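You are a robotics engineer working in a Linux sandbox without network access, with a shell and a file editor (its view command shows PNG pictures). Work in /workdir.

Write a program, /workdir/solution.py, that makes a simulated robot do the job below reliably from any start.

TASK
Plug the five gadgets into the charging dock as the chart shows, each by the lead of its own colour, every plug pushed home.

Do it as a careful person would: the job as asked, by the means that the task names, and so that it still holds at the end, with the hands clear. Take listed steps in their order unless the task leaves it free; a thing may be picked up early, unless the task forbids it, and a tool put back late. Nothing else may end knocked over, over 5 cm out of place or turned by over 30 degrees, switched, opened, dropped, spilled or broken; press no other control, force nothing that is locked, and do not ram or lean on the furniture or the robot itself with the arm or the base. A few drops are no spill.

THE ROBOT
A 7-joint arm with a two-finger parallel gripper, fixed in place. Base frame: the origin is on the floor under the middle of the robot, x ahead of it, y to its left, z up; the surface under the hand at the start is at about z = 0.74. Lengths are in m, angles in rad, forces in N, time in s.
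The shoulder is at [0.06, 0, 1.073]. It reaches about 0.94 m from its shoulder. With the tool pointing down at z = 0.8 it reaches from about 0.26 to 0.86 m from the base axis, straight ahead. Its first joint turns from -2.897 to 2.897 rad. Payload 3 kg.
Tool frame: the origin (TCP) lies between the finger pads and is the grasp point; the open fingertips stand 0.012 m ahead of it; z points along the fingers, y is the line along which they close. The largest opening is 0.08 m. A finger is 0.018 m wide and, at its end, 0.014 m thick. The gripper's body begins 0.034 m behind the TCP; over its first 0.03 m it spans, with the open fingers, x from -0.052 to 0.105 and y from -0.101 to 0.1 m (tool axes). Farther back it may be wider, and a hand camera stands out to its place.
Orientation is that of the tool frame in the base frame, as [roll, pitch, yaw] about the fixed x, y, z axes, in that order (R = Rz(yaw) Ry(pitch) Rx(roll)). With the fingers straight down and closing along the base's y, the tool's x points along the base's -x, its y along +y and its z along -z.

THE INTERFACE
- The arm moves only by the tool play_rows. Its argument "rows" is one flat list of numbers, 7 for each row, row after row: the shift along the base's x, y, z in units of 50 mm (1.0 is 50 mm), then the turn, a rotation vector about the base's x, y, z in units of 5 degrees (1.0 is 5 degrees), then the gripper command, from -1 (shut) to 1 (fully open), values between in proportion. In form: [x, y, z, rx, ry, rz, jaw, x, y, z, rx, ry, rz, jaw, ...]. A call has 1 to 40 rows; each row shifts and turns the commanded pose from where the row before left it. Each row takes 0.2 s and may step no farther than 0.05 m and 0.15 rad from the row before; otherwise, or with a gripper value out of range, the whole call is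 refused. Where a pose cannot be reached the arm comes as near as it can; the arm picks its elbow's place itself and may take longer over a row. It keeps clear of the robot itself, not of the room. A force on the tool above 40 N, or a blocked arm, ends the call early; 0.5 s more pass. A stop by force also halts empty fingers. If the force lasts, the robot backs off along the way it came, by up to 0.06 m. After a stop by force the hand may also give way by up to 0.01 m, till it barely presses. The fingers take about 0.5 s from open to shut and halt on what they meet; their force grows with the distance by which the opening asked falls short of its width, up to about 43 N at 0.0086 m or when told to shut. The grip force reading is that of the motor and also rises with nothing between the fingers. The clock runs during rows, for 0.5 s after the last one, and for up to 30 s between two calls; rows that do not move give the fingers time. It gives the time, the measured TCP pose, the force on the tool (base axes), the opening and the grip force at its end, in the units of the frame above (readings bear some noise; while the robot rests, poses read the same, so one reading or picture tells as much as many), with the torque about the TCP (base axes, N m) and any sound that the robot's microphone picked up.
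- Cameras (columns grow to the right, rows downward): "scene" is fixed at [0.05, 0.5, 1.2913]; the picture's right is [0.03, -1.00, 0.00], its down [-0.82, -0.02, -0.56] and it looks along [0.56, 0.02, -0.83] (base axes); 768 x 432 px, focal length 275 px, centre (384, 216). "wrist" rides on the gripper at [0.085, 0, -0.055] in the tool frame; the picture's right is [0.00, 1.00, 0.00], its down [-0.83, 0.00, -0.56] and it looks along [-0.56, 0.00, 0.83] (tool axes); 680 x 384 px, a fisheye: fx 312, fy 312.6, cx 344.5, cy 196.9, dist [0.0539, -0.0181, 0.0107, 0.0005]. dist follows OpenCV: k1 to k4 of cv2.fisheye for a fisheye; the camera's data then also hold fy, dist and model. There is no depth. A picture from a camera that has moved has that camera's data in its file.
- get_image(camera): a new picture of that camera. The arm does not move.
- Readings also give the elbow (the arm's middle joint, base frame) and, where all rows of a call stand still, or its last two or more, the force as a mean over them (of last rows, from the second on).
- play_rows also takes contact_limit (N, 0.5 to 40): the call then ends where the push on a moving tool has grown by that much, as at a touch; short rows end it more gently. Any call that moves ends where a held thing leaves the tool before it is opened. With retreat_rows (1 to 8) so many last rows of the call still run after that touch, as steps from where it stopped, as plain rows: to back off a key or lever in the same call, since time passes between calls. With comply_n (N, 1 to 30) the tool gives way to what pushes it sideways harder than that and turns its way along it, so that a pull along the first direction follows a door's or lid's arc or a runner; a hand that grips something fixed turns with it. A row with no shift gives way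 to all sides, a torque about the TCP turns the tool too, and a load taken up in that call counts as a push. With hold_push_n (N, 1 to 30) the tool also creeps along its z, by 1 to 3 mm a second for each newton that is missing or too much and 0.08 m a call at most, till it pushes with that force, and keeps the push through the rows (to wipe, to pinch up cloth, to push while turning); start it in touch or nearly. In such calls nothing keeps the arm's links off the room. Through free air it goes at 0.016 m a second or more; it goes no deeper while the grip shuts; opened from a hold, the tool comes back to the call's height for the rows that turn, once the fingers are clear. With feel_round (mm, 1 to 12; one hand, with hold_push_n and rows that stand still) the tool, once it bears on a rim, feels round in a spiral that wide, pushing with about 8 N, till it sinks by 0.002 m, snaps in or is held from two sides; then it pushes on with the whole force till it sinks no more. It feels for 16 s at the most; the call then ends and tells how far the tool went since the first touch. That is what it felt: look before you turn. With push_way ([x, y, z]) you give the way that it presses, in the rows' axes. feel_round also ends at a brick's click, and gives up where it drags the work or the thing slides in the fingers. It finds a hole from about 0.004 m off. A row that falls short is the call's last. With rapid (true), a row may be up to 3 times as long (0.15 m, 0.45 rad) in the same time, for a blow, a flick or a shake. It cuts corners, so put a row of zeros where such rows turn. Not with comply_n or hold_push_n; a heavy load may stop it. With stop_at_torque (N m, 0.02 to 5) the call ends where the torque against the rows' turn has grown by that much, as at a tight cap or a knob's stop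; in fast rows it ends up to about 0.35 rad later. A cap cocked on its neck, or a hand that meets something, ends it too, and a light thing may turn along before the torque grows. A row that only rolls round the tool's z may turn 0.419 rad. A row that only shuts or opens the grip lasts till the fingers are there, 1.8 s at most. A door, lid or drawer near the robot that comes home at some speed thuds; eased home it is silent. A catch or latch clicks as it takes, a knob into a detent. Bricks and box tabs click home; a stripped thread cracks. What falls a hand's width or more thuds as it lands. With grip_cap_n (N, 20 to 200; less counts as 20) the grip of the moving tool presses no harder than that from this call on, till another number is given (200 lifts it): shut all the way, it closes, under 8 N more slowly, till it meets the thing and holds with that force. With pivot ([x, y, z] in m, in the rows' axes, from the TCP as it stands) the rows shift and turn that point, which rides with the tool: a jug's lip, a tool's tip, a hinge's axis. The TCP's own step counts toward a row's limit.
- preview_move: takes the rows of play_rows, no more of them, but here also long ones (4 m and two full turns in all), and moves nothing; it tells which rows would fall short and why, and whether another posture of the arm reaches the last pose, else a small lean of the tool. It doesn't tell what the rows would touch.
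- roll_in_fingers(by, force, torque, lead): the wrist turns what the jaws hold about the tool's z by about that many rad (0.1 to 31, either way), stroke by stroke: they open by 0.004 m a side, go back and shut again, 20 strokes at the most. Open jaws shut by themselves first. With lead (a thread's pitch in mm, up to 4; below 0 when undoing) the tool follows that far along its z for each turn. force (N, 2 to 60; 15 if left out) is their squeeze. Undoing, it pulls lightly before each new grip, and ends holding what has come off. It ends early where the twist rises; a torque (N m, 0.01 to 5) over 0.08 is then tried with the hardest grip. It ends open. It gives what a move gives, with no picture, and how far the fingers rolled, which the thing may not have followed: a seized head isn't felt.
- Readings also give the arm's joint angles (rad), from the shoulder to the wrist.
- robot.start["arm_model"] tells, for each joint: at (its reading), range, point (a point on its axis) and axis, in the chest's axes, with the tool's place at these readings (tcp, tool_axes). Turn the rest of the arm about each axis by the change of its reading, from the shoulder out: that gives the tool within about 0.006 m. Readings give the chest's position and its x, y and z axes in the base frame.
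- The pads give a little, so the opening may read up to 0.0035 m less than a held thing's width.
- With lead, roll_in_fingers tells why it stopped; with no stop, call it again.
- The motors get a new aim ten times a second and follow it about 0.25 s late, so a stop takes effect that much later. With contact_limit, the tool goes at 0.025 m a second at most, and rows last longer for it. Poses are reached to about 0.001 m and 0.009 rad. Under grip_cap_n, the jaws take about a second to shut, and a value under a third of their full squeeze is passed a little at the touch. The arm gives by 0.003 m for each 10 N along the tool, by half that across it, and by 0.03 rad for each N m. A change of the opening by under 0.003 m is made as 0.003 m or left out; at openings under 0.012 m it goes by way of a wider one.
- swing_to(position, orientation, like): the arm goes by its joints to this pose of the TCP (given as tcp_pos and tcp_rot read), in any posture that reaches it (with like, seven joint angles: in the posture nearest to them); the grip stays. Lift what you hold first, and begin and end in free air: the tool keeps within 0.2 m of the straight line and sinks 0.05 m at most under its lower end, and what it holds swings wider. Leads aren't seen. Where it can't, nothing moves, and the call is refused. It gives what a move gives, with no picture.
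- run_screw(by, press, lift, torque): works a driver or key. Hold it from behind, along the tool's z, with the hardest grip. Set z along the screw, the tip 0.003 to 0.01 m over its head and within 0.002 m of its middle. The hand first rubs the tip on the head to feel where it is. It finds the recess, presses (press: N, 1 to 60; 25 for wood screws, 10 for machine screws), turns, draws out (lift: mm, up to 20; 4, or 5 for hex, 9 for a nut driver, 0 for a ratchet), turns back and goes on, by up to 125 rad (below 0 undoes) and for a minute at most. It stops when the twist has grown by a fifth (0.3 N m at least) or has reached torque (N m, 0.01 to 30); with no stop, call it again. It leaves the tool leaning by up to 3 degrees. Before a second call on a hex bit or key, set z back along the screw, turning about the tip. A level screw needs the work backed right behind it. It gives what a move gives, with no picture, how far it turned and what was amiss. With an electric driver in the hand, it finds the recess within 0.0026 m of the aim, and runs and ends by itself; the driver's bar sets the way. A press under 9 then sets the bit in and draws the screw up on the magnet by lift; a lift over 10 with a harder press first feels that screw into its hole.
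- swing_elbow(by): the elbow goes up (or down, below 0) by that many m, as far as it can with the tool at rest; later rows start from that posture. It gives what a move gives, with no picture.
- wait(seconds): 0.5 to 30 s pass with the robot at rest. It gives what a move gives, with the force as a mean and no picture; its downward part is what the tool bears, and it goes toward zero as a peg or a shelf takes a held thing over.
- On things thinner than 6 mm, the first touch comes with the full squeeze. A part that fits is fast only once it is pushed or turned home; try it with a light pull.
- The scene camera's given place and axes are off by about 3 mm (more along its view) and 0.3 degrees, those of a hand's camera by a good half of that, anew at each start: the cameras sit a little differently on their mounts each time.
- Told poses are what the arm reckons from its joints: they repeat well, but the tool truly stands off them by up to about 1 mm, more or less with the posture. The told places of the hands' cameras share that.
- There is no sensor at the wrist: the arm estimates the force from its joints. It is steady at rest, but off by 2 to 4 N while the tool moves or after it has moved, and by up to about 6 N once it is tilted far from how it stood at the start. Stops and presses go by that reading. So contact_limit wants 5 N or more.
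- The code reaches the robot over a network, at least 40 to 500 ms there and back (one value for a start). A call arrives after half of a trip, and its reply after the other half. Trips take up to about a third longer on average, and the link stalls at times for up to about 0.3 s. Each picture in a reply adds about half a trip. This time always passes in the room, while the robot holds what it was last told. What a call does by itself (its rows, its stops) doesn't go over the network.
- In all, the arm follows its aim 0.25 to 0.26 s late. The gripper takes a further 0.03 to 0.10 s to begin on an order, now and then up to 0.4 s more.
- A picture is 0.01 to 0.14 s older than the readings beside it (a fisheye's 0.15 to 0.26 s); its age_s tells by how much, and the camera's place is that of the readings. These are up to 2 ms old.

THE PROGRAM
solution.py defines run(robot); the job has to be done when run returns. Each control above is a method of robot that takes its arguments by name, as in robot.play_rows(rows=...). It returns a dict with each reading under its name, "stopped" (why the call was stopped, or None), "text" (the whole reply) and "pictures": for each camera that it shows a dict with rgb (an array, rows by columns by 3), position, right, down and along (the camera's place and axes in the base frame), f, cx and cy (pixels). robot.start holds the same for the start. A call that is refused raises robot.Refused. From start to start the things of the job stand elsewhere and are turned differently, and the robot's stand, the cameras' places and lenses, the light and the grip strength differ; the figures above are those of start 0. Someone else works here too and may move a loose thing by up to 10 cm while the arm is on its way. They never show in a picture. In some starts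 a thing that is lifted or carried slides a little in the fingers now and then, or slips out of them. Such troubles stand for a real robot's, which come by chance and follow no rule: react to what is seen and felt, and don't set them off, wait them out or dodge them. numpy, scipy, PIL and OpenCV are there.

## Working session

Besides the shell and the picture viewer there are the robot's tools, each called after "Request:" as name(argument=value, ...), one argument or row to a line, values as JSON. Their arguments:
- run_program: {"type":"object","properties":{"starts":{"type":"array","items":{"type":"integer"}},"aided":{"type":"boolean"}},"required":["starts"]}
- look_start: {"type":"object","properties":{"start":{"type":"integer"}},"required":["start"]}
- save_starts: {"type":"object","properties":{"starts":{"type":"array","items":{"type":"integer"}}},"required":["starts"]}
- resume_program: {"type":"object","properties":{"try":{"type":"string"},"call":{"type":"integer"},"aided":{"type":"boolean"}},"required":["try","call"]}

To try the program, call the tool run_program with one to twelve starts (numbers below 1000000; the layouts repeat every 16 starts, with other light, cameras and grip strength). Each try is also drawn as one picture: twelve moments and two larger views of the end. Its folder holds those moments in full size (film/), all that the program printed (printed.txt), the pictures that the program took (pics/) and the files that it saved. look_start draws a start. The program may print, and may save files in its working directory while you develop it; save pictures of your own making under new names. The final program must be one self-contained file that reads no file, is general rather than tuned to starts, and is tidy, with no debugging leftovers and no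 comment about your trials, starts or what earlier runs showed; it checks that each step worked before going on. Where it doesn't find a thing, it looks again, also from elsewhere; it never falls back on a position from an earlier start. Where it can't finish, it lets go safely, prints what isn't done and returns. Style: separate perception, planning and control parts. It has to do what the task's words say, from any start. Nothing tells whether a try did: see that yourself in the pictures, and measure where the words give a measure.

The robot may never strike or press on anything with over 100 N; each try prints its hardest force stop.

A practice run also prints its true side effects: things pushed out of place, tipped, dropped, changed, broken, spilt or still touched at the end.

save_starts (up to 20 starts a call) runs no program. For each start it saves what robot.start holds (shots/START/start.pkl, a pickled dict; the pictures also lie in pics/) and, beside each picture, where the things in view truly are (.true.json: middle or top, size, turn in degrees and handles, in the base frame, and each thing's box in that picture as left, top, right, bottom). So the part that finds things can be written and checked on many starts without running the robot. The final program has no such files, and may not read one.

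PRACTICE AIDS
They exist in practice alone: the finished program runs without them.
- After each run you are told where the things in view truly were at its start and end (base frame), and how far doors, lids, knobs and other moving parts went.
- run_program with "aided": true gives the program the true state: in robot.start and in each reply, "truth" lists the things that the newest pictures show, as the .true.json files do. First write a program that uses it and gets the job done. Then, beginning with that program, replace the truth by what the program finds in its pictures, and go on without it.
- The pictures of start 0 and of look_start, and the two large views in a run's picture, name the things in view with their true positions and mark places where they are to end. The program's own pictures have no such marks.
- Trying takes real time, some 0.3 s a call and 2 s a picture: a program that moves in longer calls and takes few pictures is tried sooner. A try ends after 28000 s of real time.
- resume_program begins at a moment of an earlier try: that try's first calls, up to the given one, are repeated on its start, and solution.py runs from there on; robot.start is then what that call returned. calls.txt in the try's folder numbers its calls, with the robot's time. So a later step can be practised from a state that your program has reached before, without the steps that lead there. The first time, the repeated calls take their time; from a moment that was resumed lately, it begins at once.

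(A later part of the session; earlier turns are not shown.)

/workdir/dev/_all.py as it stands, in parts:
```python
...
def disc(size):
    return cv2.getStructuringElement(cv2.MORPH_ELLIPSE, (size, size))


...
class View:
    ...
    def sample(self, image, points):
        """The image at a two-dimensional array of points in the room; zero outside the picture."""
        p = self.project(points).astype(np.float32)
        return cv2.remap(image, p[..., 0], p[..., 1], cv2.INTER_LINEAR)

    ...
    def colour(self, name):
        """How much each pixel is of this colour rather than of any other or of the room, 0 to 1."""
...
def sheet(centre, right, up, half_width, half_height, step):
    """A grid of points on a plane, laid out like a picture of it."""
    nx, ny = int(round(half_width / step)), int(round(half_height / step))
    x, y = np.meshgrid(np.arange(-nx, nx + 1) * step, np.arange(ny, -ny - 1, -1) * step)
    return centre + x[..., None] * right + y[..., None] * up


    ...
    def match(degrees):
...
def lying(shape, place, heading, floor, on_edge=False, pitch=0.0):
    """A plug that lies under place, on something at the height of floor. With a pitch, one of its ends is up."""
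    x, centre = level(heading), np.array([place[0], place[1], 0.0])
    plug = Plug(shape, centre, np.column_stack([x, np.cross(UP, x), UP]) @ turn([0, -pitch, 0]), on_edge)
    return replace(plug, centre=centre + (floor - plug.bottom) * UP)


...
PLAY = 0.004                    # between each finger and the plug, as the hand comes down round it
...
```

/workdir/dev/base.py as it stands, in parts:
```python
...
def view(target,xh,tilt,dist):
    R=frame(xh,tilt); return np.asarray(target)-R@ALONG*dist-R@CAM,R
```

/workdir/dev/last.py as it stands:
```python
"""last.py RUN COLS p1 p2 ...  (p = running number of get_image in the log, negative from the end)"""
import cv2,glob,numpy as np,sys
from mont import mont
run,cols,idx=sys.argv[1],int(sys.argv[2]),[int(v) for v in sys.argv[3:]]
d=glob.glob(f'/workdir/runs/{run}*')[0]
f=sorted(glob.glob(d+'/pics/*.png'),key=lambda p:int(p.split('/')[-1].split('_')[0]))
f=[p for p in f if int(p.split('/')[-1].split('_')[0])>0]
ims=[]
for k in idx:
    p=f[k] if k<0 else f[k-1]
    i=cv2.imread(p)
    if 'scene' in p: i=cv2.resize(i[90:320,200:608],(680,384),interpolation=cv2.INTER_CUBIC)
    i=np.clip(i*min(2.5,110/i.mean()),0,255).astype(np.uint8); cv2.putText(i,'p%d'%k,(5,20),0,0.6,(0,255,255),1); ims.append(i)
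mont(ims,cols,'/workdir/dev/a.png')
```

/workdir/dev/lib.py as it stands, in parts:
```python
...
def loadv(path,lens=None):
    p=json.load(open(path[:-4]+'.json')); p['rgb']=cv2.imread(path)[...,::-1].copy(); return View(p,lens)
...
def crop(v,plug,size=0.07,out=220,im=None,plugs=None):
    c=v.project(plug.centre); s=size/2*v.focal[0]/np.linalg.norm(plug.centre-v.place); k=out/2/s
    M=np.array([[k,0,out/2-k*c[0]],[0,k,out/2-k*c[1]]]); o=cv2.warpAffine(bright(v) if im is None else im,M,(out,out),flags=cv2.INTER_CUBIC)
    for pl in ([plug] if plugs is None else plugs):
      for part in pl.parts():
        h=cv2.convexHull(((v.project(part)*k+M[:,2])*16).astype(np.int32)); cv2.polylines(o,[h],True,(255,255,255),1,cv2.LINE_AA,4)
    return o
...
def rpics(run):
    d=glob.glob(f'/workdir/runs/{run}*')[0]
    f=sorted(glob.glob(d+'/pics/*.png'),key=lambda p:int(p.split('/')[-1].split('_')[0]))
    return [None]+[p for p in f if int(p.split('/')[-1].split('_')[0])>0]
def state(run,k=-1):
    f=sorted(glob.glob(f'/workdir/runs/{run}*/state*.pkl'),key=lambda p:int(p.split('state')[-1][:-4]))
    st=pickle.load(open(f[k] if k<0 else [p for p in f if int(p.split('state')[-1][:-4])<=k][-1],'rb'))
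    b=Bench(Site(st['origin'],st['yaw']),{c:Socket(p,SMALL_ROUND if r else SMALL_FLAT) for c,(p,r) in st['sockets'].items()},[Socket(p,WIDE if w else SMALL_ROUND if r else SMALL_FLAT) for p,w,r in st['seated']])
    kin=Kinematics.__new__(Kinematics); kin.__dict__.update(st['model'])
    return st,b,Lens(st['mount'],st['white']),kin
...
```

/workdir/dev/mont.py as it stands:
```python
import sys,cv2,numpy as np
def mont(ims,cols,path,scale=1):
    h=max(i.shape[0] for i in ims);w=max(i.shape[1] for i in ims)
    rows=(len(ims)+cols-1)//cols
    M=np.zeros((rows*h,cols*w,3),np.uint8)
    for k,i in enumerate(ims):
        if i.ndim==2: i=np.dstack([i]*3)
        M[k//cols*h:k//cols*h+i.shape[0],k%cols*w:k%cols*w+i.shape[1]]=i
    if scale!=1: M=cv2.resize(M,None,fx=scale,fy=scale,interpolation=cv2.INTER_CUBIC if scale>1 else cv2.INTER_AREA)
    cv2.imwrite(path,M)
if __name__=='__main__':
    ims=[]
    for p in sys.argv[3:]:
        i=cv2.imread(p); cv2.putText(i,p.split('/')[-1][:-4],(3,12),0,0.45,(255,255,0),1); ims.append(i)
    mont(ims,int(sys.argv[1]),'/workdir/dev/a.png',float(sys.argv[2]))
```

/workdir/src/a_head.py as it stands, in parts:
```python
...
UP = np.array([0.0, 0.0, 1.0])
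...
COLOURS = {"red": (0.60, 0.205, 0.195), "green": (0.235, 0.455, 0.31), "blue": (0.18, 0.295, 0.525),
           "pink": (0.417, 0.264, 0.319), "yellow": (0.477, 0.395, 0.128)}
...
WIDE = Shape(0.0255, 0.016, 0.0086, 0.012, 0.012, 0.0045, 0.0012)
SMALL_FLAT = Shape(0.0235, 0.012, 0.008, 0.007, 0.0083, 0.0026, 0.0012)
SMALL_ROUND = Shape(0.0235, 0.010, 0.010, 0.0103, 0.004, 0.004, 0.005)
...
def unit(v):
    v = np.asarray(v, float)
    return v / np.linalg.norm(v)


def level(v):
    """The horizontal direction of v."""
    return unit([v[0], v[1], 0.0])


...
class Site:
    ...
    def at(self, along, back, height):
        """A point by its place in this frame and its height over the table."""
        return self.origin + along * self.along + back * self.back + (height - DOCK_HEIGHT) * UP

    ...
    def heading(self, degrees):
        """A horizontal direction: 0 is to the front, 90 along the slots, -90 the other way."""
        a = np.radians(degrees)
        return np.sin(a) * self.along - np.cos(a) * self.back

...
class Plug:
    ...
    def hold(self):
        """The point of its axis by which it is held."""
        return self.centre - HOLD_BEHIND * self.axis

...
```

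```bash
cd /workdir; cat src/b_cam.py src/c_dock.py src/d_gadgets.py src/e_chart.py src/m_kin.py; cat dev/lib.py
```

```text
# ======================================================================================================
# Perception
# ======================================================================================================

@dataclass
class Lens:
    """What is learnt about the wrist camera: its offset and turn on its mount, and what white looks like."""
    mount: np.ndarray = field(default_factory=lambda: np.zeros(6))
    white: np.ndarray = field(default_factory=lambda: np.full(3, 200.0))


def disc(size):
    return cv2.getStructuringElement(cv2.MORPH_ELLIPSE, (size, size))


def shares_of(image):
    lifted = image + np.float32(0.012)
    return lifted / lifted.sum(2, keepdims=True)


def local_mean(image, weight):
    """For each pixel, the weighted mean colour of its nearer surroundings."""
    stack = np.dstack([image * weight[..., None], weight]).astype(np.float32)
    blurred = cv2.GaussianBlur(stack, (0, 0), 1.5) + 0.02 * cv2.GaussianBlur(stack, (0, 0), 4)
    return blurred[..., :3] / (blurred[..., 3:] + 1e-9)


class View:
    """A picture with its camera."""

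    def __init__(self, picture, lens=None):
        self.rgb = np.ascontiguousarray(picture["rgb"])
        u, _, vt = np.linalg.svd(np.array([picture["right"], picture["down"], picture["along"]], float))
        self.told_place, self.told_axes = np.array(picture["position"], float), u @ vt
        self.focal = np.array([picture["f"], picture.get("fy", picture["f"])], float)
        self.middle = np.array([picture["cx"], picture["cy"]], float)
        self.dist = np.array(picture["dist"], float) if picture.get("model") == "fisheye" else None
        self.use(lens or Lens())

    def use(self, lens):
        self.lens, self.maps = lens, {}
        self.place = self.told_place + lens.mount[:3] @ self.told_axes
        self.axes = turn(lens.mount[3:]) @ self.told_axes

    def _bend(self, angle):
        a2, k = angle * angle, self.dist
        return 1 + a2 * (k[0] + a2 * (k[1] + a2 * (k[2] + a2 * k[3])))

    def project(self, points):
        q = (np.asarray(points, float) - self.place) @ self.axes.T
        if self.dist is None:
            return q[..., :2] / np.maximum(q[..., 2:], 1e-6) * self.focal + self.middle
        r = np.hypot(q[..., 0], q[..., 1])
        angle = np.arctan2(r, q[..., 2])
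        return q[..., :2] * (angle * self._bend(angle) / np.maximum(r, 1e-12))[..., None] * self.focal + self.middle

    def ray(self, pixels):
        m = (np.asarray(pixels, float) - self.middle) / self.focal
        r = np.hypot(m[..., 0], m[..., 1])
        angle = np.arctan(r)
        if self.dist is not None:
            for _ in range(12):
                angle = r / self._bend(angle)
        q = np.concatenate([m * (np.sin(angle) / np.maximum(r, 1e-12))[..., None], np.cos(angle)[..., None]], -1)
        return q @ self.axes

    def on_plane(self, pixels, point, normal=UP):
        ray = self.ray(pixels)
        return self.place + ray * (((point - self.place) @ normal) / (ray @ normal))[..., None]

    def shows(self, points, margin=4):
        p = self.project(points)
        h, w = self.rgb.shape[:2]
        return (p[..., 0] > margin) & (p[..., 0] < w - 1 - margin) & (p[..., 1] > margin) & (p[..., 1] < h - 1 - margin)

    def sample(self, image, points):
        """The image at a two-dimensional array of points in the room; zero outside the picture."""
        p = self.project(points).astype(np.float32)
        return cv2.remap(image, p[..., 0], p[..., 1], cv2.INTER_LINEAR)

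    def _balanced(self):
        if "balanced" not in self.maps:
            smooth = cv2.GaussianBlur(self.rgb.astype(np.float32), (0, 0), 0.7)
            self.maps["balanced"] = smooth / self.lens.white.astype(np.float32)
        return self.maps["balanced"]

    @property
    def light(self):
        """Brightness; the dock's top is about 1."""
        if "light" not in self.maps:
            self.maps["light"] = self._balanced().mean(2)
        return self.maps["light"]

    def colour(self, name):
        """How much each pixel is of this colour rather than of any other or of the room, 0 to 1."""
        if name not in self.maps:
            gloss = np.clip(self.light - 0.7 * BRIGHTNESS[name], 0, GLOSS)
            shares = shares_of(np.maximum(self._balanced() - gloss[..., None], 0))
            own, result = np.array(COLOURS[name]), np.ones(self.rgb.shape[:2], np.float32)
            for other in [c for n, c in COLOURS.items() if n != name] + list(BACKGROUNDS):
                step = (own - other) / ((own - other) @ (own - other))
                result = np.minimum(result, shares @ step.astype(np.float32) - np.float32(step @ other))
            lit = np.clip(self.light / BRIGHTNESS[name] / 0.12 - 1, 0, 1)
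            self.maps[name] = np.clip((result - 0.5) * 1.7 + 0.5, 0, 1) * lit
        return self.maps[name]

    def cover(self, name):
        """The share of each pixel that things of this colour cover: edges are unmixed from what lies either side."""
        if ("cover", name) not in self.maps:
            image, rough = self.rgb.astype(np.float32), self.colour(name)
            body = (rough > 0.5).astype(np.uint8)
            core, near = cv2.erode(body, disc(3)), cv2.dilate(body, disc(5))
            inner = local_mean(image, cv2.erode(body, disc(5)) + 0.02 * core + 0.0005 * body)
            outer = local_mean(image, 1.0 - near)
            ii, oo, io, pi, po = ((a * b).sum(2) for a, b in ((inner, inner), (outer, outer), (inner, outer), (image, inner), (image, outer)))
            own, other = np.maximum(pi * oo - po * io, 0), np.maximum(po * ii - pi * io, 0)
            share = own / (own + other + 1e-3)
            self.maps["cover", name] = np.where(cv2.erode(body, disc(5)), 1, share * near).astype(np.float32)
        return self.maps["cover", name]

    def thin(self, name):
        """Where a line of this colour runs that is too thin to show its colour in full."""
        if ("thin", name) not in self.maps:
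            own, around = (shares_of(image) for image in (self._balanced(), cv2.medianBlur(self.rgb, 13) / self.lens.white))
            ways = [np.array(colour) - around for colour in COLOURS.values()]
            sizes = np.array([np.linalg.norm(way, axis=2) + 1e-6 for way in ways])
            gone = np.array([((own - around) * way).sum(2) for way in ways]) / sizes
            for k, colour in enumerate(COLOURS):
                plain = (gone[k] > 0.3 * sizes[k]) & (sizes[k] > 0.08) & (self.light > 0.25 * BRIGHTNESS[colour])
                self.maps["thin", colour] = plain & (gone[k] > 0.9 * np.linalg.norm(own - around, axis=2))
        return self.maps["thin", name]

    def covered_by(self, things):
        """The pixels of these convex things, each given by its corners."""
        mask = np.zeros(self.rgb.shape[:2], np.uint8)
        for corners in things:
            points = np.vstack([corners, (corners[:, None] + corners[None]).reshape(-1, 3) / 2])
            cv2.fillConvexPoly(mask, cv2.convexHull(np.round(self.project(points)).astype(np.int32)), 1)
        return mask > 0


def sheet(centre, right, up, half_width, half_height, step):
    """A grid of points on a plane, laid out like a picture of it."""
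    nx, ny = int(round(half_width / step)), int(round(half_height / step))
    x, y = np.meshgrid(np.arange(-nx, nx + 1) * step, np.arange(ny, -ny - 1, -1) * step)
    return centre + x[..., None] * right + y[..., None] * up


def meeting_point(views, pixels):
    """Where the rays through these pixels meet, and by how much the worst of them misses."""
    across = [np.eye(3) - np.outer(r, r) for r in (v.ray(p) for v, p in zip(views, pixels))]
    point = np.linalg.lstsq(sum(across), sum(a @ v.place for a, v in zip(across, views)), rcond=None)[0]
    return point, max(np.linalg.norm(a @ (point - v.place)) for a, v in zip(across, views))


DOCK_MATCH = 0.57


def dock_template(step):
    """The dock from above (white top, dark slots, grey digits, dark surround) and where that holds."""
    grid = sheet(np.zeros(2), np.array([1.0, 0]), np.array([0, 1.0]), 0.108, 0.108, step)
    x, y = grid[..., 0], grid[..., 1]
    left, right, front, back = DOCK_TOP
    look = ((x > left) & (x < right) & (y > front) & (y < back)).astype(np.float32)
    for k in range(-2, 3):
        look[(abs(x - k * SLOT_PITCH) < 0.0066) & (abs(y) < 0.0028)] = 0
        look[(abs(x - k * SLOT_PITCH) < 0.005) & (abs(y - DIGIT_ROW) < 0.009)] = 0.4
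    mask = (x > left - 0.009) & (x < right + 0.009) & (y > front - 0.009) & (y < back + 0.009)
    return ((look - look[mask].mean()) * mask).astype(np.float32), mask.astype(np.float32)


def find_dock(view, around, reach):
    """The best match for the dock within reach of a point: a rough Site and the match's score."""
    step = 0.002
    centre = np.array([around[0], around[1], TABLE_Z + DOCK_HEIGHT])
    grid = sheet(centre, np.array([1.0, 0, 0]), np.array([0, 1.0, 0]), reach + 0.108, reach + 0.108, step)
    whiteness = np.log(view.sample(view.rgb, grid).min(2).astype(np.float32) + 15)
    look, mask = dock_template(step)
    half = look.shape[0] // 2

    def match(degrees):
        warp = cv2.getRotationMatrix2D((half, half), degrees, 1)
        t, m = (cv2.warpAffine(a, warp, a.shape) for a in (look, mask))
        total, squares = (cv2.matchTemplate(a, m, cv2.TM_CCORR) for a in (whiteness, whiteness ** 2))
        spread = np.maximum(squares - total ** 2 / m.sum(), 0) + 0.01 * m.sum()
        score = cv2.matchTemplate(whiteness, t, cv2.TM_CCORR) / np.sqrt(spread * (t * t).sum())
        _, best, _, (i, j) = cv2.minMaxLoc(score)
        return best, degrees, i, j

    rough = max(match(a) for a in range(-180, 180, 3))[1]
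    score, degrees, i, j = max(match(rough + a) for a in np.arange(-2, 2.1, 0.5))
    return Site(grid[j + half, i + half].copy(), np.radians(degrees)), score


def find_hole(view, guess, site, size, reach):
    """A dark hole of this size in a level top near guess: its middle's pixel and a score. None if unclear."""
    step, border = 0.00025, 0.0025
    half = np.array(size) / 2 + border
    grid = sheet(guess, site.along, site.back, half[0] + reach, half[1] + reach, step)
    if not view.shows(grid[[0, 0, -1, -1], [0, -1, 0, -1]]).all():
        return None
    offsets = sheet(np.zeros(2), np.array([1.0, 0]), np.array([0, 1.0]), half[0], half[1], step)
    look = np.clip((np.abs(offsets) - np.array(size) / 2).max(2) / 0.001 + 0.5, 0, 1).astype(np.float32)
    score = cv2.matchTemplate(view.sample(view.light, grid), look, cv2.TM_CCOEFF_NORMED)
    _, best, _, (i, j) = cv2.minMaxLoc(score)
    if best < 0.6 or not (0 < i < score.shape[1] - 1 and 0 < j < score.shape[0] - 1):
        return None
    weight = np.clip(score - 0.9 * best, 0, None)
    rows, columns = np.indices(score.shape)
    i, j = (columns * weight).sum() / weight.sum(), (rows * weight).sum() / weight.sum()
    shift = (i - (score.shape[1] - 1) / 2) * site.along - (j - (score.shape[0] - 1) / 2) * site.back
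    return view.project(guess + shift * step), best


def white_of(views, site):
    """The colour of the dock's top, between its slots."""
    spots = np.array([[site.at((k + 0.5) * SLOT_PITCH, b, DOCK_HEIGHT) for k in range(-2, 2)] for b in (-0.02, -0.01, 0)])
    seen = [v.sample(v.rgb, spots)[v.shows(spots)] for v in views]
    seen = np.concatenate(seen).astype(float)
    light = seen.mean(1)
    usable = (light > 0.6 * np.median(light)) & (seen.max(1) < 250)
    return np.median(seen[usable if usable.sum() > 5 else light > 0], 0)


def calibrate(views, site):
    """Fits the dock's frame and the wrist camera's mount to the slots in several views.

    Returns the site, the lens and the number of slot sightings that agree with them."""
    lens = Lens(white=white_of(views, site))

    def model(x):
        fitted = Lens(x[4:], lens.white)
        for view in views:
            view.use(fitted)
        return Site(x[:3], x[3]), fitted

    def errors(x):
        fitted = model(x)[0]
        seen = [view.project(fitted.slot(k)) - pixel for view, k, pixel in sightings]
        return np.concatenate(seen + [[(fitted.table - TABLE_Z) / 0.0008], x[4:7] / 0.004, x[7:] / 0.007])

    x = np.r_[site.origin, site.yaw, np.zeros(6)]
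    for reach in (0.007, 0.0025):
        site = model(x)[0]
        sightings = [(view, k, hole[0]) for view in views for k in range(1, 6)
                     if (hole := find_hole(view, site.slot(k), site, WIDE.hole, reach))]
        if len(sightings) < 6:
            return site, lens, 0
        x = least_squares(errors, x, x_scale=0.001, loss="soft_l1", f_scale=0.5).x
    agree = int((np.linalg.norm(errors(x)[:-7].reshape(-1, 2), axis=1) < 1.5).sum())
    return *model(x), agree


def find_socket(views, site, colour):
    """The socket in the top of the gadget of this colour, or None."""
    step, back = 0.001, 0.078
    best = (0.0, None)
    for height in np.arange(0.06, 0.15, 0.0015):
        grid = sheet(site.at(0, back, height), site.along, site.back, 0.2, 0.016, step)
        scores = []
        for view in views:
            paint, light = view.sample(view.colour(colour), grid), view.sample(view.light, grid)
            rim_paint, rim_light = ((135 * cv2.blur(a, (15, 9)) - 55 * cv2.blur(a, (11, 5))) / 80 for a in (paint, light))
            scores.append(rim_paint ** 2 * np.clip(1 - cv2.blur(light, (5, 3)) / (rim_light + 0.01), 0, 1))
        score = np.sqrt(np.clip(scores, 0, None)).mean(0)
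        score[:7], score[-7:] = 0, 0
        if score.max() > best[0]:
            best = (score.max(), grid[np.unravel_index(score.argmax(), score.shape)])
    if best[0] < 0.3:
        return None
    found = []
    for shape in (SMALL_FLAT, SMALL_ROUND):
        seen = [(view, *hole) for view in views if (hole := find_hole(view, best[1], site, shape.hole, 0.003))]
        if len(seen) >= 2:
            place, miss = meeting_point([s[0] for s in seen], [s[1] for s in seen])
            if miss < 0.0015:
                found.append((sum(s[2] for s in seen), Socket(place, shape)))
    return max(found, key=lambda f: f[0])[1] if found else None


def read_chart(view, bench):
    """The slot for each colour, from the order in which the chart's lines reach its drawn slots. None if unclear."""
    site = bench.site
    grid = sheet(site.at(0, 0.29, 0.13), site.along, unit(UP + 0.9 * site.back), 0.4, 0.22, 0.001)
    free = ~view.covered_by(bench.coloured_things())
    grey = np.ptp(view.rgb / view.lens.white, axis=2) < 0.25 * view.light
    paper = (view.sample((grey & free & (view.light > 0.7)).astype(np.float32), grid) > 0.5).astype(np.uint8)
    paper = cv2.morphologyEx(cv2.morphologyEx(paper, cv2.MORPH_OPEN, disc(5)), cv2.MORPH_CLOSE, disc(25))
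    outlines = cv2.findContours(paper, cv2.RETR_EXTERNAL, cv2.CHAIN_APPROX_SIMPLE)[0]
    if not outlines:
        return None
    page = cv2.fillConvexPoly(np.zeros_like(paper), cv2.convexHull(max(outlines, key=cv2.contourArea)), 1)
    page, ends = cv2.erode(page, disc(21)), {}
    for colour in COLOURS:
        ink = view.colour(colour) * free
        if colour == "pink":                    # the blurred edge of a red line looks pink
            ink = ink * (cv2.dilate(view.colour("red"), disc(5)) < 0.3)
        count, labels, stats, _ = cv2.connectedComponentsWithStats((view.sample(ink, grid) > 0.3) * page)
        rows, columns = np.nonzero(np.isin(labels, [k for k in range(1, count) if stats[k, cv2.CC_STAT_AREA] > 35]))
        if len(rows) == 0:
            return None
        ends[colour] = np.array([columns[rows > rows.max() - 4].mean(), rows.max()])
    order = sorted(ends, key=lambda colour: ends[colour][0])
    steps = np.diff([ends[colour] for colour in order], axis=0)
    if np.linalg.norm(np.diff(steps, axis=0), axis=1).max() > 0.3 * steps[:, 0].mean():
        return None
    return {colour: number + 1 for number, colour in enumerate(order)}


# ======================================================================================================
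# Planning
# ======================================================================================================

class Kinematics:
    """The arm's joints, from the model that the robot tells."""

    def __init__(self, start):
        model, chest = start["arm_model"], np.array(start["chest axes"], float).T
        origin = np.array(start["chest position"], float)
        self.rest, self.limits = np.array(model["at"]), np.array(model["range"])
        self.limits[3, 0] = max(self.limits[3, 0], 0.7)         # the elbow stays a little bent
        self.axes = np.array([unit(chest @ a) for a in model["axis"]])
        self.points = np.array(model["point"]) @ chest.T + origin
        self.tcp, self.tool = chest @ model["tcp"] + origin, chest @ np.array(model["tool_axes"]).T

    def forward(self, joints):
        """The TCP, the tool's axes, and each joint's axis and a point on it."""
        r, t, axes, points = np.eye(3), np.zeros(3), [], []
        steps = Rotation.from_rotvec(self.axes * (joints - self.rest)[:, None]).as_matrix()
        for axis, point, step in zip(self.axes, self.points, steps):
            axes.append(r @ axis)
            points.append(r @ point + t)
            t, r = t + r @ (point - step @ point), r @ step
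        return r @ self.tcp + t, r @ self.tool, np.array(axes), np.array(points)

    def plain_posture(self, position, axes):
        """Elbow up, facing the position, with the last joint turned the way that its range allows."""
        offset = position - self.points[0]
        joints = np.array([np.arctan2(offset[1], offset[0]), 0.4, 0, 1.9, 0, 0.85, 0])
        flat, heading = self.forward(joints)[1], level(axes[:, 0])
        middle = self.limits[6].mean()
        twist = np.arctan2(heading @ flat[:, 1], heading @ flat[:, 0])
        joints[6] = (twist - middle + np.pi) % (2 * np.pi) - np.pi + middle
        return joints

    def solve(self, position, axes):
        """Joint angles near the plain posture that reach this pose, or None."""
        low, high = self.limits[:, 0] + 0.06, self.limits[:, 1] - 0.06
        joints = np.clip(self.plain_posture(position, axes), low, high)
        for _ in range(40):
            tcp, tool, joint_axes, points = self.forward(joints)
            error = np.r_[position - tcp, 0.3 * turn_between(tool, axes)]
            if np.linalg.norm(error) < 5e-4:
                return joints if abs(joints[0]) < 2.0 else None         # farther round, the elbow meets the robot's body
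            jacobian = np.vstack([np.cross(joint_axes, tcp - points).T, 0.3 * joint_axes.T])
            for _ in range(3):
                step = jacobian.T @ np.linalg.solve(jacobian @ jacobian.T + 2e-4 * np.eye(6), error)
                stuck = ((joints <= low) & (step < 0)) | ((joints >= high) & (step > 0))
                if not stuck.any():
                    break
                jacobian[:, stuck] = 0
            joints = np.clip(joints + step * min(1.0, 0.3 / max(np.abs(step).max(), 1e-9)), low, high)
        return None

    def heading_change(self, from_position, from_axes, to_position, to_axes):
        """The turn about the vertical between two poses, the way round that the last joint can go."""
        a, b = self.plain_posture(from_position, from_axes), self.plain_posture(to_position, to_axes)
        return (b[0] - a[0]) - (b[6] - a[6])

    def line(self, start, goal, step=0.03):
        """Poses on the straight way from one pose to another, at most a row apart."""
        (p0, r0), (p1, r1) = start, goal
        swing = self.heading_change(p0, r0, p1, r1)
        rest = turn_between(r0, turn(-swing * UP) @ r1)
        count = int(max(1, np.ceil(np.linalg.norm(p1 - p0) / step), np.ceil((abs(swing) + np.linalg.norm(rest)) / 0.13)))
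        return [(p0 + (p1 - p0) * s, turn(swing * s * UP) @ turn(rest * s) @ r0) for s in np.arange(1, count + 1) / count]

    def reaches(self, *poses):
        return all(self.solve(*pose) is not None for pose in poses)


import sys,glob,json,pickle,cv2,numpy as np,os
from mont import mont
np.set_printoptions(precision=4,suppress=True,linewidth=200)
_src=''.join(open(f).read() for f in sorted(glob.glob('/workdir/src/[a-y]_*.py')))
open('/workdir/dev/_all.py','w').write(_src)
from _all import *
def loadv(path,lens=None):
    p=json.load(open(path[:-4]+'.json')); p['rgb']=cv2.imread(path)[...,::-1].copy(); return View(p,lens)
def pics(run,cam='wrist'): return sorted(glob.glob(glob.glob(f'/workdir/runs/{run}*')[0]+f'/pics/*_{cam}.png'),key=lambda p:int(p.split('/')[-1].split('_')[0]))
PAL={'red':(0,0,255),'green':(0,255,0),'blue':(255,60,0),'pink':(255,100,255),'yellow':(0,255,255)}
def colmap(v):
    o=np.repeat((v.light*60)[...,None],3,2)
    for k,c in PAL.items(): m=v.colour(k)[...,None]; o=o*(1-m)+m*np.array(c)
    return o.clip(0,255).astype(np.uint8)
def bright(v): return np.ascontiguousarray((v.rgb/v.lens.white*230).clip(0,255).astype(np.uint8)[...,::-1])
def draw(im,v,plug,col=(255,255,255),k=1):
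    for part in plug.parts():
        h=cv2.convexHull((v.project(part)*k*16+(k-1)*8).astype(np.int32)); cv2.polylines(im,[h],True,col,1,cv2.LINE_AA,4)
def crop(v,plug,size=0.07,out=220,im=None,plugs=None):
    c=v.project(plug.centre); s=size/2*v.focal[0]/np.linalg.norm(plug.centre-v.place); k=out/2/s
    M=np.array([[k,0,out/2-k*c[0]],[0,k,out/2-k*c[1]]]); o=cv2.warpAffine(bright(v) if im is None else im,M,(out,out),flags=cv2.INTER_CUBIC)
    for pl in ([plug] if plugs is None else plugs):
      for part in pl.parts():
        h=cv2.convexHull(((v.project(part)*k+M[:,2])*16).astype(np.int32)); cv2.polylines(o,[h],True,(255,255,255),1,cv2.LINE_AA,4)
    return o
def name(s): return 'W' if s==WIDE else 'r' if s==SMALL_ROUND else 's'
def cal(r):
    o,y,m,w=pickle.load(open(glob.glob(f'/workdir/runs/{r}')[0]+'/cal.pkl','rb'))[:4]; return Site(o,y),Lens(m,w)
DOCKS={0:(0.473,0.501,-45),1:(0.367,0.535,-45),2:(0.402,0.57,-45),3:(0.474,0.571,-45),7:(0.508,0.465,-45),9:(0.508,0.536,-45),10:(0.367,0.466,-45),13:(0.472,0.361,-45),15:(0.638,-0.08,-90)}
def fake(k):
    x,y,a=DOCKS[k]; site=Site(np.array([x,y,0.7736]),np.radians(a))
    b=Bench(site,{c:Socket(site.at(d,0.079,h),SMALL_ROUND if c=='red' else SMALL_FLAT) for c,d,h in zip(COLOURS,[-.156,-.078,0,.078,.156],[.1126,.0926,.1078,.1057,.1197])})
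    return b,Kinematics(pickle.load(open(f'/workdir/shots/{k}/start.pkl','rb')))
def fakegrip(shape,a,edge=False):
    ax=np.array([np.sin(np.radians(a)),0,np.cos(np.radians(a))]); y=np.array([0,-1.,0])
    return Plug(shape,np.array([-0.0068,0,0.0096])+HOLD_BEHIND*ax,np.column_stack([ax,y,np.cross(ax,y)]),edge)
import re
def rpics(run):
    d=glob.glob(f'/workdir/runs/{run}*')[0]
    f=sorted(glob.glob(d+'/pics/*.png'),key=lambda p:int(p.split('/')[-1].split('_')[0]))
    return [None]+[p for p in f if int(p.split('/')[-1].split('_')[0])>0]
def state(run,k=-1):
    f=sorted(glob.glob(f'/workdir/runs/{run}*/state*.pkl'),key=lambda p:int(p.split('state')[-1][:-4]))
    st=pickle.load(open(f[k] if k<0 else [p for p in f if int(p.split('state')[-1][:-4])<=k][-1],'rb'))
    b=Bench(Site(st['origin'],st['yaw']),{c:Socket(p,SMALL_ROUND if r else SMALL_FLAT) for c,(p,r) in st['sockets'].items()},[Socket(p,WIDE if w else SMALL_ROUND if r else SMALL_FLAT) for p,w,r in st['seated']])
    kin=Kinematics.__new__(Kinematics); kin.__dict__.update(st['model'])
    return st,b,Lens(st['mount'],st['white']),kin
def toolpose(v,st):
    c0,c1=st['camera']; axes=v.told_axes.T@c1; return v.told_place-axes@c0,axes
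def mkgrip(kind,a,hold):
    shape={'W':WIDE,'s':SMALL_FLAT,'r':SMALL_ROUND}[kind[0]]
    ax=np.array([np.sin(np.radians(a)),0,np.cos(np.radians(a))]); y=np.array([0,-1.,0])
    return Plug(shape,np.array(hold)/1000+HOLD_BEHIND*ax,np.column_stack([ax,y,np.cross(ax,y)]),kind.endswith('E'))
def events(run,what):
    col=None
    for l in open(glob.glob(f'/workdir/runs/{run}*')[0]+'/log.txt'):
        if m:=re.search(r'next (\w+)',l): col=m[1]
        if m:=re.match(r'\[(\d+) t\d+ p(\d+)\] (%s) (\w+) a=([-\d.]+) yaw=\S+ hold\[(.*?)\]'%what,l):
            yield int(m[1]),int(m[2]),m[3],col,mkgrip(m[4],float(m[5]),[float(x) for x in m[6].split()])
```

```bash
cd /workdir/dev; cat > st9.py <<'E'
import re,glob,sys,numpy as np
for f in sorted(glob.glob('/workdir/runs/04[89]*/log.txt')+glob.glob('/workdir/runs/05*/log.txt')):
    seq=[];kind='';
    def flush(out):
        global seq
        if seq:
            pre=[s for s in seq if s[0]=='p' and not s[3]]
            lat=max([np.hypot(*s[4][:2]) for s in pre]+[0]); dep=max([s[1] for s in pre]+[0]); fl=max([np.hypot(*s[5][:2]) for s in pre]+[0])
            jams=[s[1] for s in seq if s[0]=='J']
            if jams or out!='home' or lat>1.5: print(f.split('/')[3],seq[0][-1],kind,out,'first %.1f lat %.1f depth %.1f Flat %.0f'%(seq[0][1],lat,dep,fl),'jams',jams)
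        seq=[]
    for l in open(f):
        call=l.split()[0]
        if m:=re.search(r'\] grip (\w+) (a=\S+) \S+ (hold\[.*?\])',l): flush('miss'); kind=' '.join(m[1] + ' '+m[2]+' '+re.sub(' +',' ',m[3]) for _ in [0])
        elif m:=re.search(r'\] push ([-\d.]+)mm (\S+) (\w+) \[(.*?)\] \[(.*?)\]',l): seq.append(('p',float(m[1]),m[2],m[3]=='True',[float(x) for x in m[4].split()],[float(x) for x in m[5].split()],call))
        elif m:=re.search(r'\] JAM ([-\d.]+)mm',l): seq.append(('J',float(m[1]),call))
        elif '] home' in l: flush('home')
        elif re.search(r'\] (tap|stuck|SETBACK|hover)',l): flush('FAIL')
E
python3 st9.py
```

```text
048_start42 [497 sE a=32.2 hold[-2.6 0.1 2.8] home first 1.7 lat 1.5 depth 4.3 Flat 8 jams [4.1, 4.3]
048_start45 [297 W a=-20.6 hold[1.6 0. 9.4] FAIL first -3.1 lat 0.7 depth 0.0 Flat 3 jams []
048_start45 [301 W a=-20.6 hold[1.6 0. 9.4] FAIL first 0.5 lat 3.0 depth 19.0 Flat 15 jams [12.1, 15.1]
050_start48 [81 W a=22.8 hold[-6.8 0.1 8.7] home first 4.2 lat 0.8 depth 10.0 Flat 16 jams [7.8, 10.0]
050_start48 [558 sE a=-3.6 hold[-12.8 -0.2 3.7] FAIL first 0.8 lat 5.4 depth 16.9 Flat 18 jams [9.8, 11.4, 11.1]
050_start49 [193 sE a=29.5 hold[-6.8 -0.7 8.3] home first 0.9 lat 1.2 depth 4.0 Flat 5 jams [1.2, 4.0]
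050_start49 [660 W a=22.0 hold[-5.9 -1. 10.3] home first 3.7 lat 0.4 depth 9.7 Flat 6 jams [9.7]
050_start50 [630 W a=19.5 hold[-3.1 0. 4.1] home first 4.1 lat 0.6 depth 8.5 Flat 16 jams [8.5]
050_start55 [309 W a=29.0 hold[-6.1 -0.1 3. ] FAIL first 3.3 lat 0.1 depth 3.9 Flat 1 jams []Traceback (most recent call last):
  File "/workdir/dev/st9.py", line 13, in <module>
    call=l.split()[0]
         ~~~~~~~~~^^^
IndexError: list index out of range
```

```bash
cd /workdir/dev; sed -i 's/call=l.split()\[0\]/call=(l.split()+[""])[0]/' st9.py; python3 st9.py | tail -n +9; python3 last.py 052_start72 2 79 80; python3 - <<'E'
import cv2
i=cv2.imread('a.png'); cv2.imwrite('a.png',i)
E
```

```text
050_start55 [309 W a=29.0 hold[-6.1 -0.1 3. ] FAIL first 3.3 lat 0.1 depth 3.9 Flat 1 jams []
052_start66 [196 W a=23.0 hold[-6.5 -0.8 8.1] home first 4.4 lat 0.7 depth 13.4 Flat 20 jams [10.0, 10.9]
052_start66 [323 W a=22.8 hold[-7.4 -0.6 4.8] home first 5.0 lat 0.1 depth 8.1 Flat 8 jams [8.1]
052_start66 [610 W a=32.8 hold[-6. -0.8 11.2] home first 3.8 lat 0.4 depth 10.3 Flat 11 jams [6.6]
052_start68 [307 W a=34.4 hold[-5.6 -0.6 8.5] FAIL first 3.6 lat 0.3 depth 3.6 Flat 2 jams []
052_start68 [321 W a=37.5 hold[-5.7 -0.6 7.5] home first 4.2 lat 0.4 depth 10.7 Flat 3 jams [6.6]
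052_start69 [192 W a=26.2 hold[-5.7 -0.9 8. ] home first 3.2 lat 0.3 depth 8.9 Flat 17 jams [7.8, 8.5]
052_start71 [299 W a=33.4 hold[-6.5 0.3 8. ] home first 4.8 lat 0.3 depth 10.1 Flat 11 jams [10.1]
052_start72 [654 s a=32.0 hold[-7.5 -0.5 5.5] home first 0.8 lat 0.4 depth 3.5 Flat 3 jams [3.5]
052_start73 [131 s a=28.1 hold[-11. -0.5 4.8] FAIL first -0.1 lat 1.7 depth 1.1 Flat 6 jams [0.0, 1.1]
052_start73 [142 s a=28.1 hold[-11. -0.5 4.8] FAIL first 0.8 lat 2.6 depth 10.3 Flat 16 jams [1.4, 5.1, 5.4, 10.3, 6.2, 8.4]
052_start73 [374 W a=23.6 hold[-7.4 -0.4 7.5] home first 3.3 lat 0.9 depth 10.0 Flat 18 jams [8.1, 9.9]
052_start73 [628 W a=23.0 hold[-7.4 -0.2 9.6] home first 2.7 lat 1.4 depth 12.6 Flat 15 jams [8.2, 11.0]
052_start73 [858 sE a=9.3 hold[-11.3 -0.4 3.3] FAIL first 1.0 lat 3.9 depth 11.0 Flat 22 jams [1.0, 10.0, 8.5, 10.8, 9.1, 11.0]
052_start73 [917 sE a=-2.1 hold[-13.5 -0.4 -2.9] FAIL first 1.9 lat 4.0 depth 7.3 Flat 18 jams [2.0, 5.6, 4.8, 6.6, 5.7, 7.3]
052_start73 [975 sE a=-12.1 hold[-16.5 -0.4 -7.2] FAIL first 1.3 lat 5.0 depth 13.8 Flat 21 jams [1.4, 6.5, 7.8, 10.5, 13.8, 11.6]
052_start78 [458 W a=20.4 hold[-6.4 0.8 6.6] home first 3.2 lat 0.8 depth 10.3 Flat 18 jams [7.2, 8.2]
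```

View /workdir/dev/a.png

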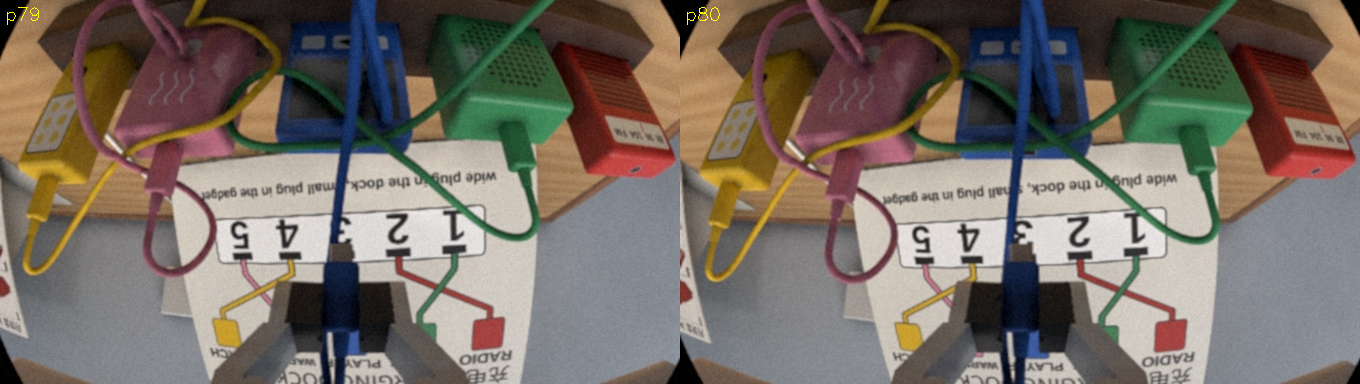

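```bash
cd /workdir/dev; cat > t60.py <<'E'
from lib import *
for run,col,pairs in (('052_start73','green',[(27,28),(119,120),(127,128),(135,136),(26,27),(25,26),(118,119)]),('050_start48',None,[(79,80),(78,79)])):
    st,b,lens,kin=state(run); P=rpics(run)
    if col is None:
        col=[re.search(r'next (\w+)',l)[1] for l in open(f'/workdir/runs/{run}/log.txt') if 'next' in l and int(l[1:].split()[0])<585][-1]
    for i,j in pairs:
        m=[cv2.morphologyEx((loadv(P[k],lens).colour(col)>0.5).astype(np.uint8),cv2.MORPH_OPEN,disc(5))>0 for k in (i,j)]
        print(run,col,i,j,'IoU %.2f'%((m[0]&m[1]).sum()/(m[0]|m[1]).sum()),m[0].sum(),m[1].sum())
E
python3 t60.py
for f in ../runs/05*/log.txt; do awk '/ hover /{s=$6} /\] grip [sr]/{match($0,/hole \[.*\]/); h=substr($0,RSTART+6,RLENGTH-7); n=split(h,a," "); d=sqrt(a[1]*a[1]+a[2]*a[2]); if (d>1.6|| (s!="None" && s<0.75)) print FILENAME,$1,s,h}' $f; done
```

```text
052_start73 green 27 28 IoU 0.53 32605 30394
052_start73 green 119 120 IoU 0.21 6429 8152
052_start73 green 127 128 IoU 0.20 5878 6630
052_start73 green 135 136 IoU 0.36 7070 8680
052_start73 green 26 27 IoU 0.64 35681 32605
052_start73 green 25 26 IoU 0.55 32013 35681
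052_start73 green 118 119 IoU 0.31 7852 6429
050_start48 yellow 79 80 IoU 0.43 8813 10886
050_start48 yellow 78 79 IoU 0.50 10133 8813
../runs/050_start48/log.txt [553 0.63 -1.1  0.8 -0.6
../runs/050_start57/log.txt [180 0.90  0.2 -1.7  1.2
../runs/052_start68/log.txt [444 0.95 -0.5  1.7  0.6
../runs/052_start71/log.txt [120 0.67  0.4  0.4 -0.3
../runs/052_start72/log.txt [614 0.79  5.4 -3.2  0. 
../runs/052_start73/log.txt [124 0.73 -0.1  0.2  0.2
```

```bash
cd /workdir/dev; cat > t61.py <<'E'
from lib import *
def hem(view,colour,plug,table):
    x=level(plug.axis); place=np.array([*plug.hold[:2],table+0.003])
    strip=sheet(place,x,np.cross(UP,x),0.009,plug.across/2+PLAY+0.003,0.0005)
    return {o:int((view.sample(view.colour(o),strip)>0.5).sum()/4) for o in COLOURS if o!=colour}
ims=[];n=0
for d in sorted(glob.glob('/workdir/runs/05[02]*')):
    run=d.split('/')[-1]; st,b,lens,kin=state(run); P=rpics(run); s=b.site
    for l in open(d+'/log.txt'):
        if m:=re.search(r'next (\w+)',l): col=m[1]
        if m:=re.match(r'\[(\d+) t\d+ p(\d+)\] over (\w+) \[(.*?)\] hd(\S+) p(\S+)',l):
            c=np.array([float(v) for v in m[4].split()])/1000; shape={'W':WIDE,'s':SMALL_FLAT,'r':SMALL_ROUND}[m[3][0]]
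            plug=lying(shape,s.at(*c),s.heading(float(m[5])),s.table,m[3].endswith('E'),np.radians(float(m[6])))
            vs=[loadv(P[int(m[2])-k],lens) for k in (0,1)]; vs=[v for v in vs if np.linalg.norm(v.place-plug.centre)<0.22]
            v=min(vs,key=lambda view: unit(plug.centre-view.place)[2]); h=hem(v,col,plug,s.table); n+=1
            if sum(h.values())>2:
                print(run,m[1],col,m[3],{k:x for k,x in h.items() if x}); o=crop(v,plug,0.09,220); cv2.putText(o,f'{run[-2:]}:{m[1]} {sum(h.values())}',(3,14),0,0.5,(0,255,255),1); ims.append(o)
print(n); mont(ims,6,'/workdir/dev/a.png')
E
python3 t61.py
```

```text
050_start48 408 red r {'blue': 66, 'pink': 1}
050_start50 657 green sE {'blue': 52}
050_start50 704 green s {'blue': 17}
050_start50 747 green s {'blue': 61}
050_start55 630 yellow s {'red': 23}
052_start68 256 blue W {'pink': 69}
052_start68 378 blue s {'pink': 11}
174
```

View /workdir/dev/a.png

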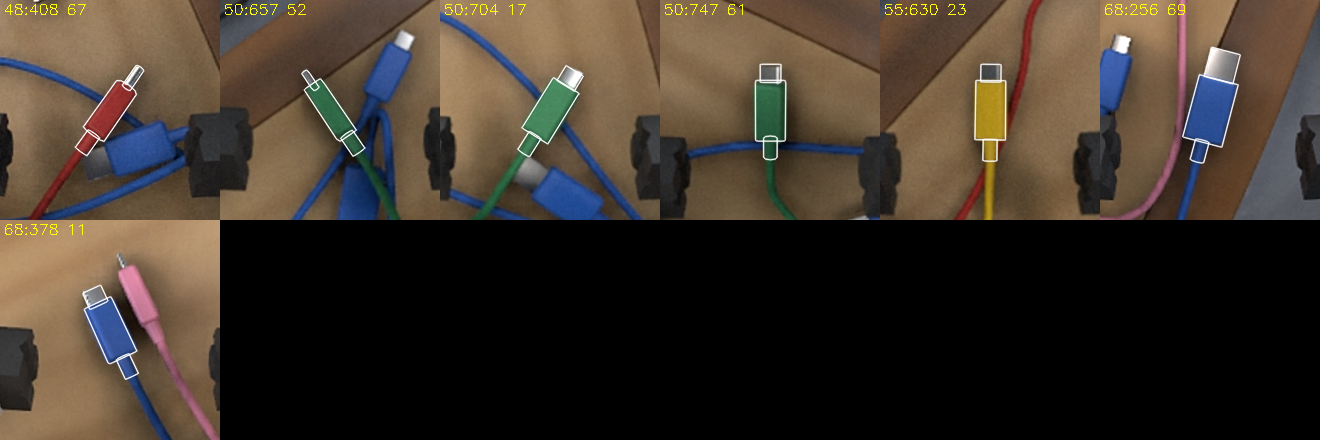

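```bash
cd /workdir/dev; python3 - <<'E'
import re,glob
rows=[]
for f in sorted(glob.glob('/workdir/runs/052*/log.txt')):
    last=None
    for l in open(f):
        if m:=re.search(r'along (\S+)mm (\d+) (\w+) a=(\S+)',l): last=(m[3],int(m[2]),float(m[4]),float(m[1]))
        if m:=re.search(r'expected \w+ a=(\S+)',l): exp=float(m[1])
        if (m:=re.search(r'pivoted (\w+) a=(\S+) \S+ hold\[(.*?)\]',l)) and last:
            rows.append((*last,exp,float(m[2]),m[3],f.split('/')[3][-2:])); last=None
for r in sorted(rows):
    if r[0]!='W': print(r)
E
```

```text
('r', 35, 51.1, 7.9, 26.0, 29.7, '-10.3  -0.8  10.7', '68')
('r', 66, 60.7, 4.5, 26.0, 20.0, '-11.1  -0.7   5.4', '72')
('r', 74, 51.0, 7.0, 26.0, 19.9, '-8.  -0.9  7.3', '68')
('r', 82, 44.0, 5.1, 26.0, 25.9, '-9.6 -0.6  4.7', '73')
('r', 90, 51.0, 5.2, 26.0, 23.6, '-9.4  0.5  4.3', '78')
('r', 93, 49.2, 6.7, 26.0, 30.8, '-5.7 -0.8  7.1', '69')
('r', 95, 51.2, 5.5, 26.0, 17.6, '-8.9 -0.6  4.4', '66')
('r', 115, 52.2, 3.9, 26.0, 13.3, '-11.3   0.    3.5', '64')
('r', 123, 59.8, 3.3, 26.0, 31.6, '-8.1  0.2  2.7', '71')
('s', 32, 53.4, 8.9, 26.0, 24.3, '-1.9 -0.   8.3', '71')
('s', 45, 44.1, 8.7, 26.0, 15.9, '-4.3 -0.6  7.8', '72')
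('s', 49, 50.5, 5.1, 26.0, 17.3, '-11.4   0.3   5.2', '64')
('s', 54, 50.6, 6.8, 26.0, 13.4, '-8.6  0.6  5.8', '78')
('s', 56, 50.0, 7.5, 26.0, 24.7, '-6.9  0.1  7.4', '71')
('s', 56, 58.8, 5.9, 26.0, 24.0, '-9.6 -0.5  5.3', '73')
('s', 58, 44.0, 7.5, 26.0, 27.4, '-8.4 -0.8  8.4', '69')
('s', 58, 50.8, 5.3, 26.0, 33.4, '-8.6 -0.8  4.2', '66')
('s', 61, 48.4, 4.7, 26.0, 27.9, '-11.2  -0.5   4.6', '73')
('s', 68, 49.3, 4.5, 26.0, 28.3, '-10.   -0.8   4.8', '68')
('s', 72, 51.9, 5.9, 26.0, 25.0, '-7.4  0.2  5. ', '71')
('s', 73, 55.2, 6.0, 26.0, 22.7, '-7.3 -0.4  4.7', '73')
('s', 74, 56.3, 5.7, 26.0, 31.9, '-7.5 -0.5  5.4', '72')
('s', 75, 51.7, 6.4, 26.0, 21.8, '-6.9  0.6  5. ', '78')
('s', 76, 51.3, 3.8, 26.0, 30.8, '-8.8 -0.8  3.5', '68')
('s', 79, 53.6, 6.0, 26.0, 23.3, '-6.4 -0.5  4.2', '72')
('s', 79, 54.0, 5.3, 26.0, 17.5, '-7.7  0.2  3.2', '64')
('s', 80, 49.6, 3.0, 26.0, 25.6, '-10.6  -0.7   2.3', '66')
('s', 81, 54.7, 5.9, 26.0, 22.4, '-7.2 -0.6  4. ', '66')
('s', 82, 54.7, 5.1, 26.0, 16.0, '-7.1  0.5  3. ', '78')
('s', 85, 51.7, 5.7, 26.0, 25.4, '-7.8 -0.6  5.4', '69')
('s', 89, 53.0, 4.6, 26.0, 18.3, '-9.7 -0.9  5.2', '69')
('s', 89, 55.5, 5.0, 26.0, 23.7, '-8.3  0.3  3.9', '64')
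('s', 89, 59.2, 5.0, 26.0, 17.7, '-7.1  0.6  2.5', '78')
('s', 92, 59.7, 5.1, 26.0, 26.2, '-7.  -0.6  3.8', '72')
('sE', 42, 51.5, 8.1, 26.0, 27.6, '-10.8  -0.7   8.6', '66')
('sE', 50, 52.6, 5.9, 16.0, 9.3, '-11.3  -0.4   3.3', '73')
('sE', 64, 59.2, 5.7, 18.0, 14.8, '-10.6  -0.5   4. ', '73')
('sE', 67, 54.6, 6.8, 26.0, 24.5, '-8.5  0.1  6.1', '71')
('sE', 70, 50.1, 6.5, 26.0, 24.9, '-10.5   0.2   7. ', '64')
('sE', 72, 55.7, 6.9, 26.0, 20.7, '-8.   0.3  6.1', '64')
('sE', 75, 51.7, 6.7, 24.0, 30.3, '-8.5 -0.7  7.5', '69')
('sE', 133, 56.6, 4.8, 26.0, 18.5, '-7.6 -0.4  1.8', '73')
('sE', 139, 55.3, 5.5, 26.0, 45.4, '-2.4 -0.7  2.9', '72')
('sE', 142, 56.0, 4.6, 26.0, 32.9, '-7.2 -0.9  4.5', '68')
```

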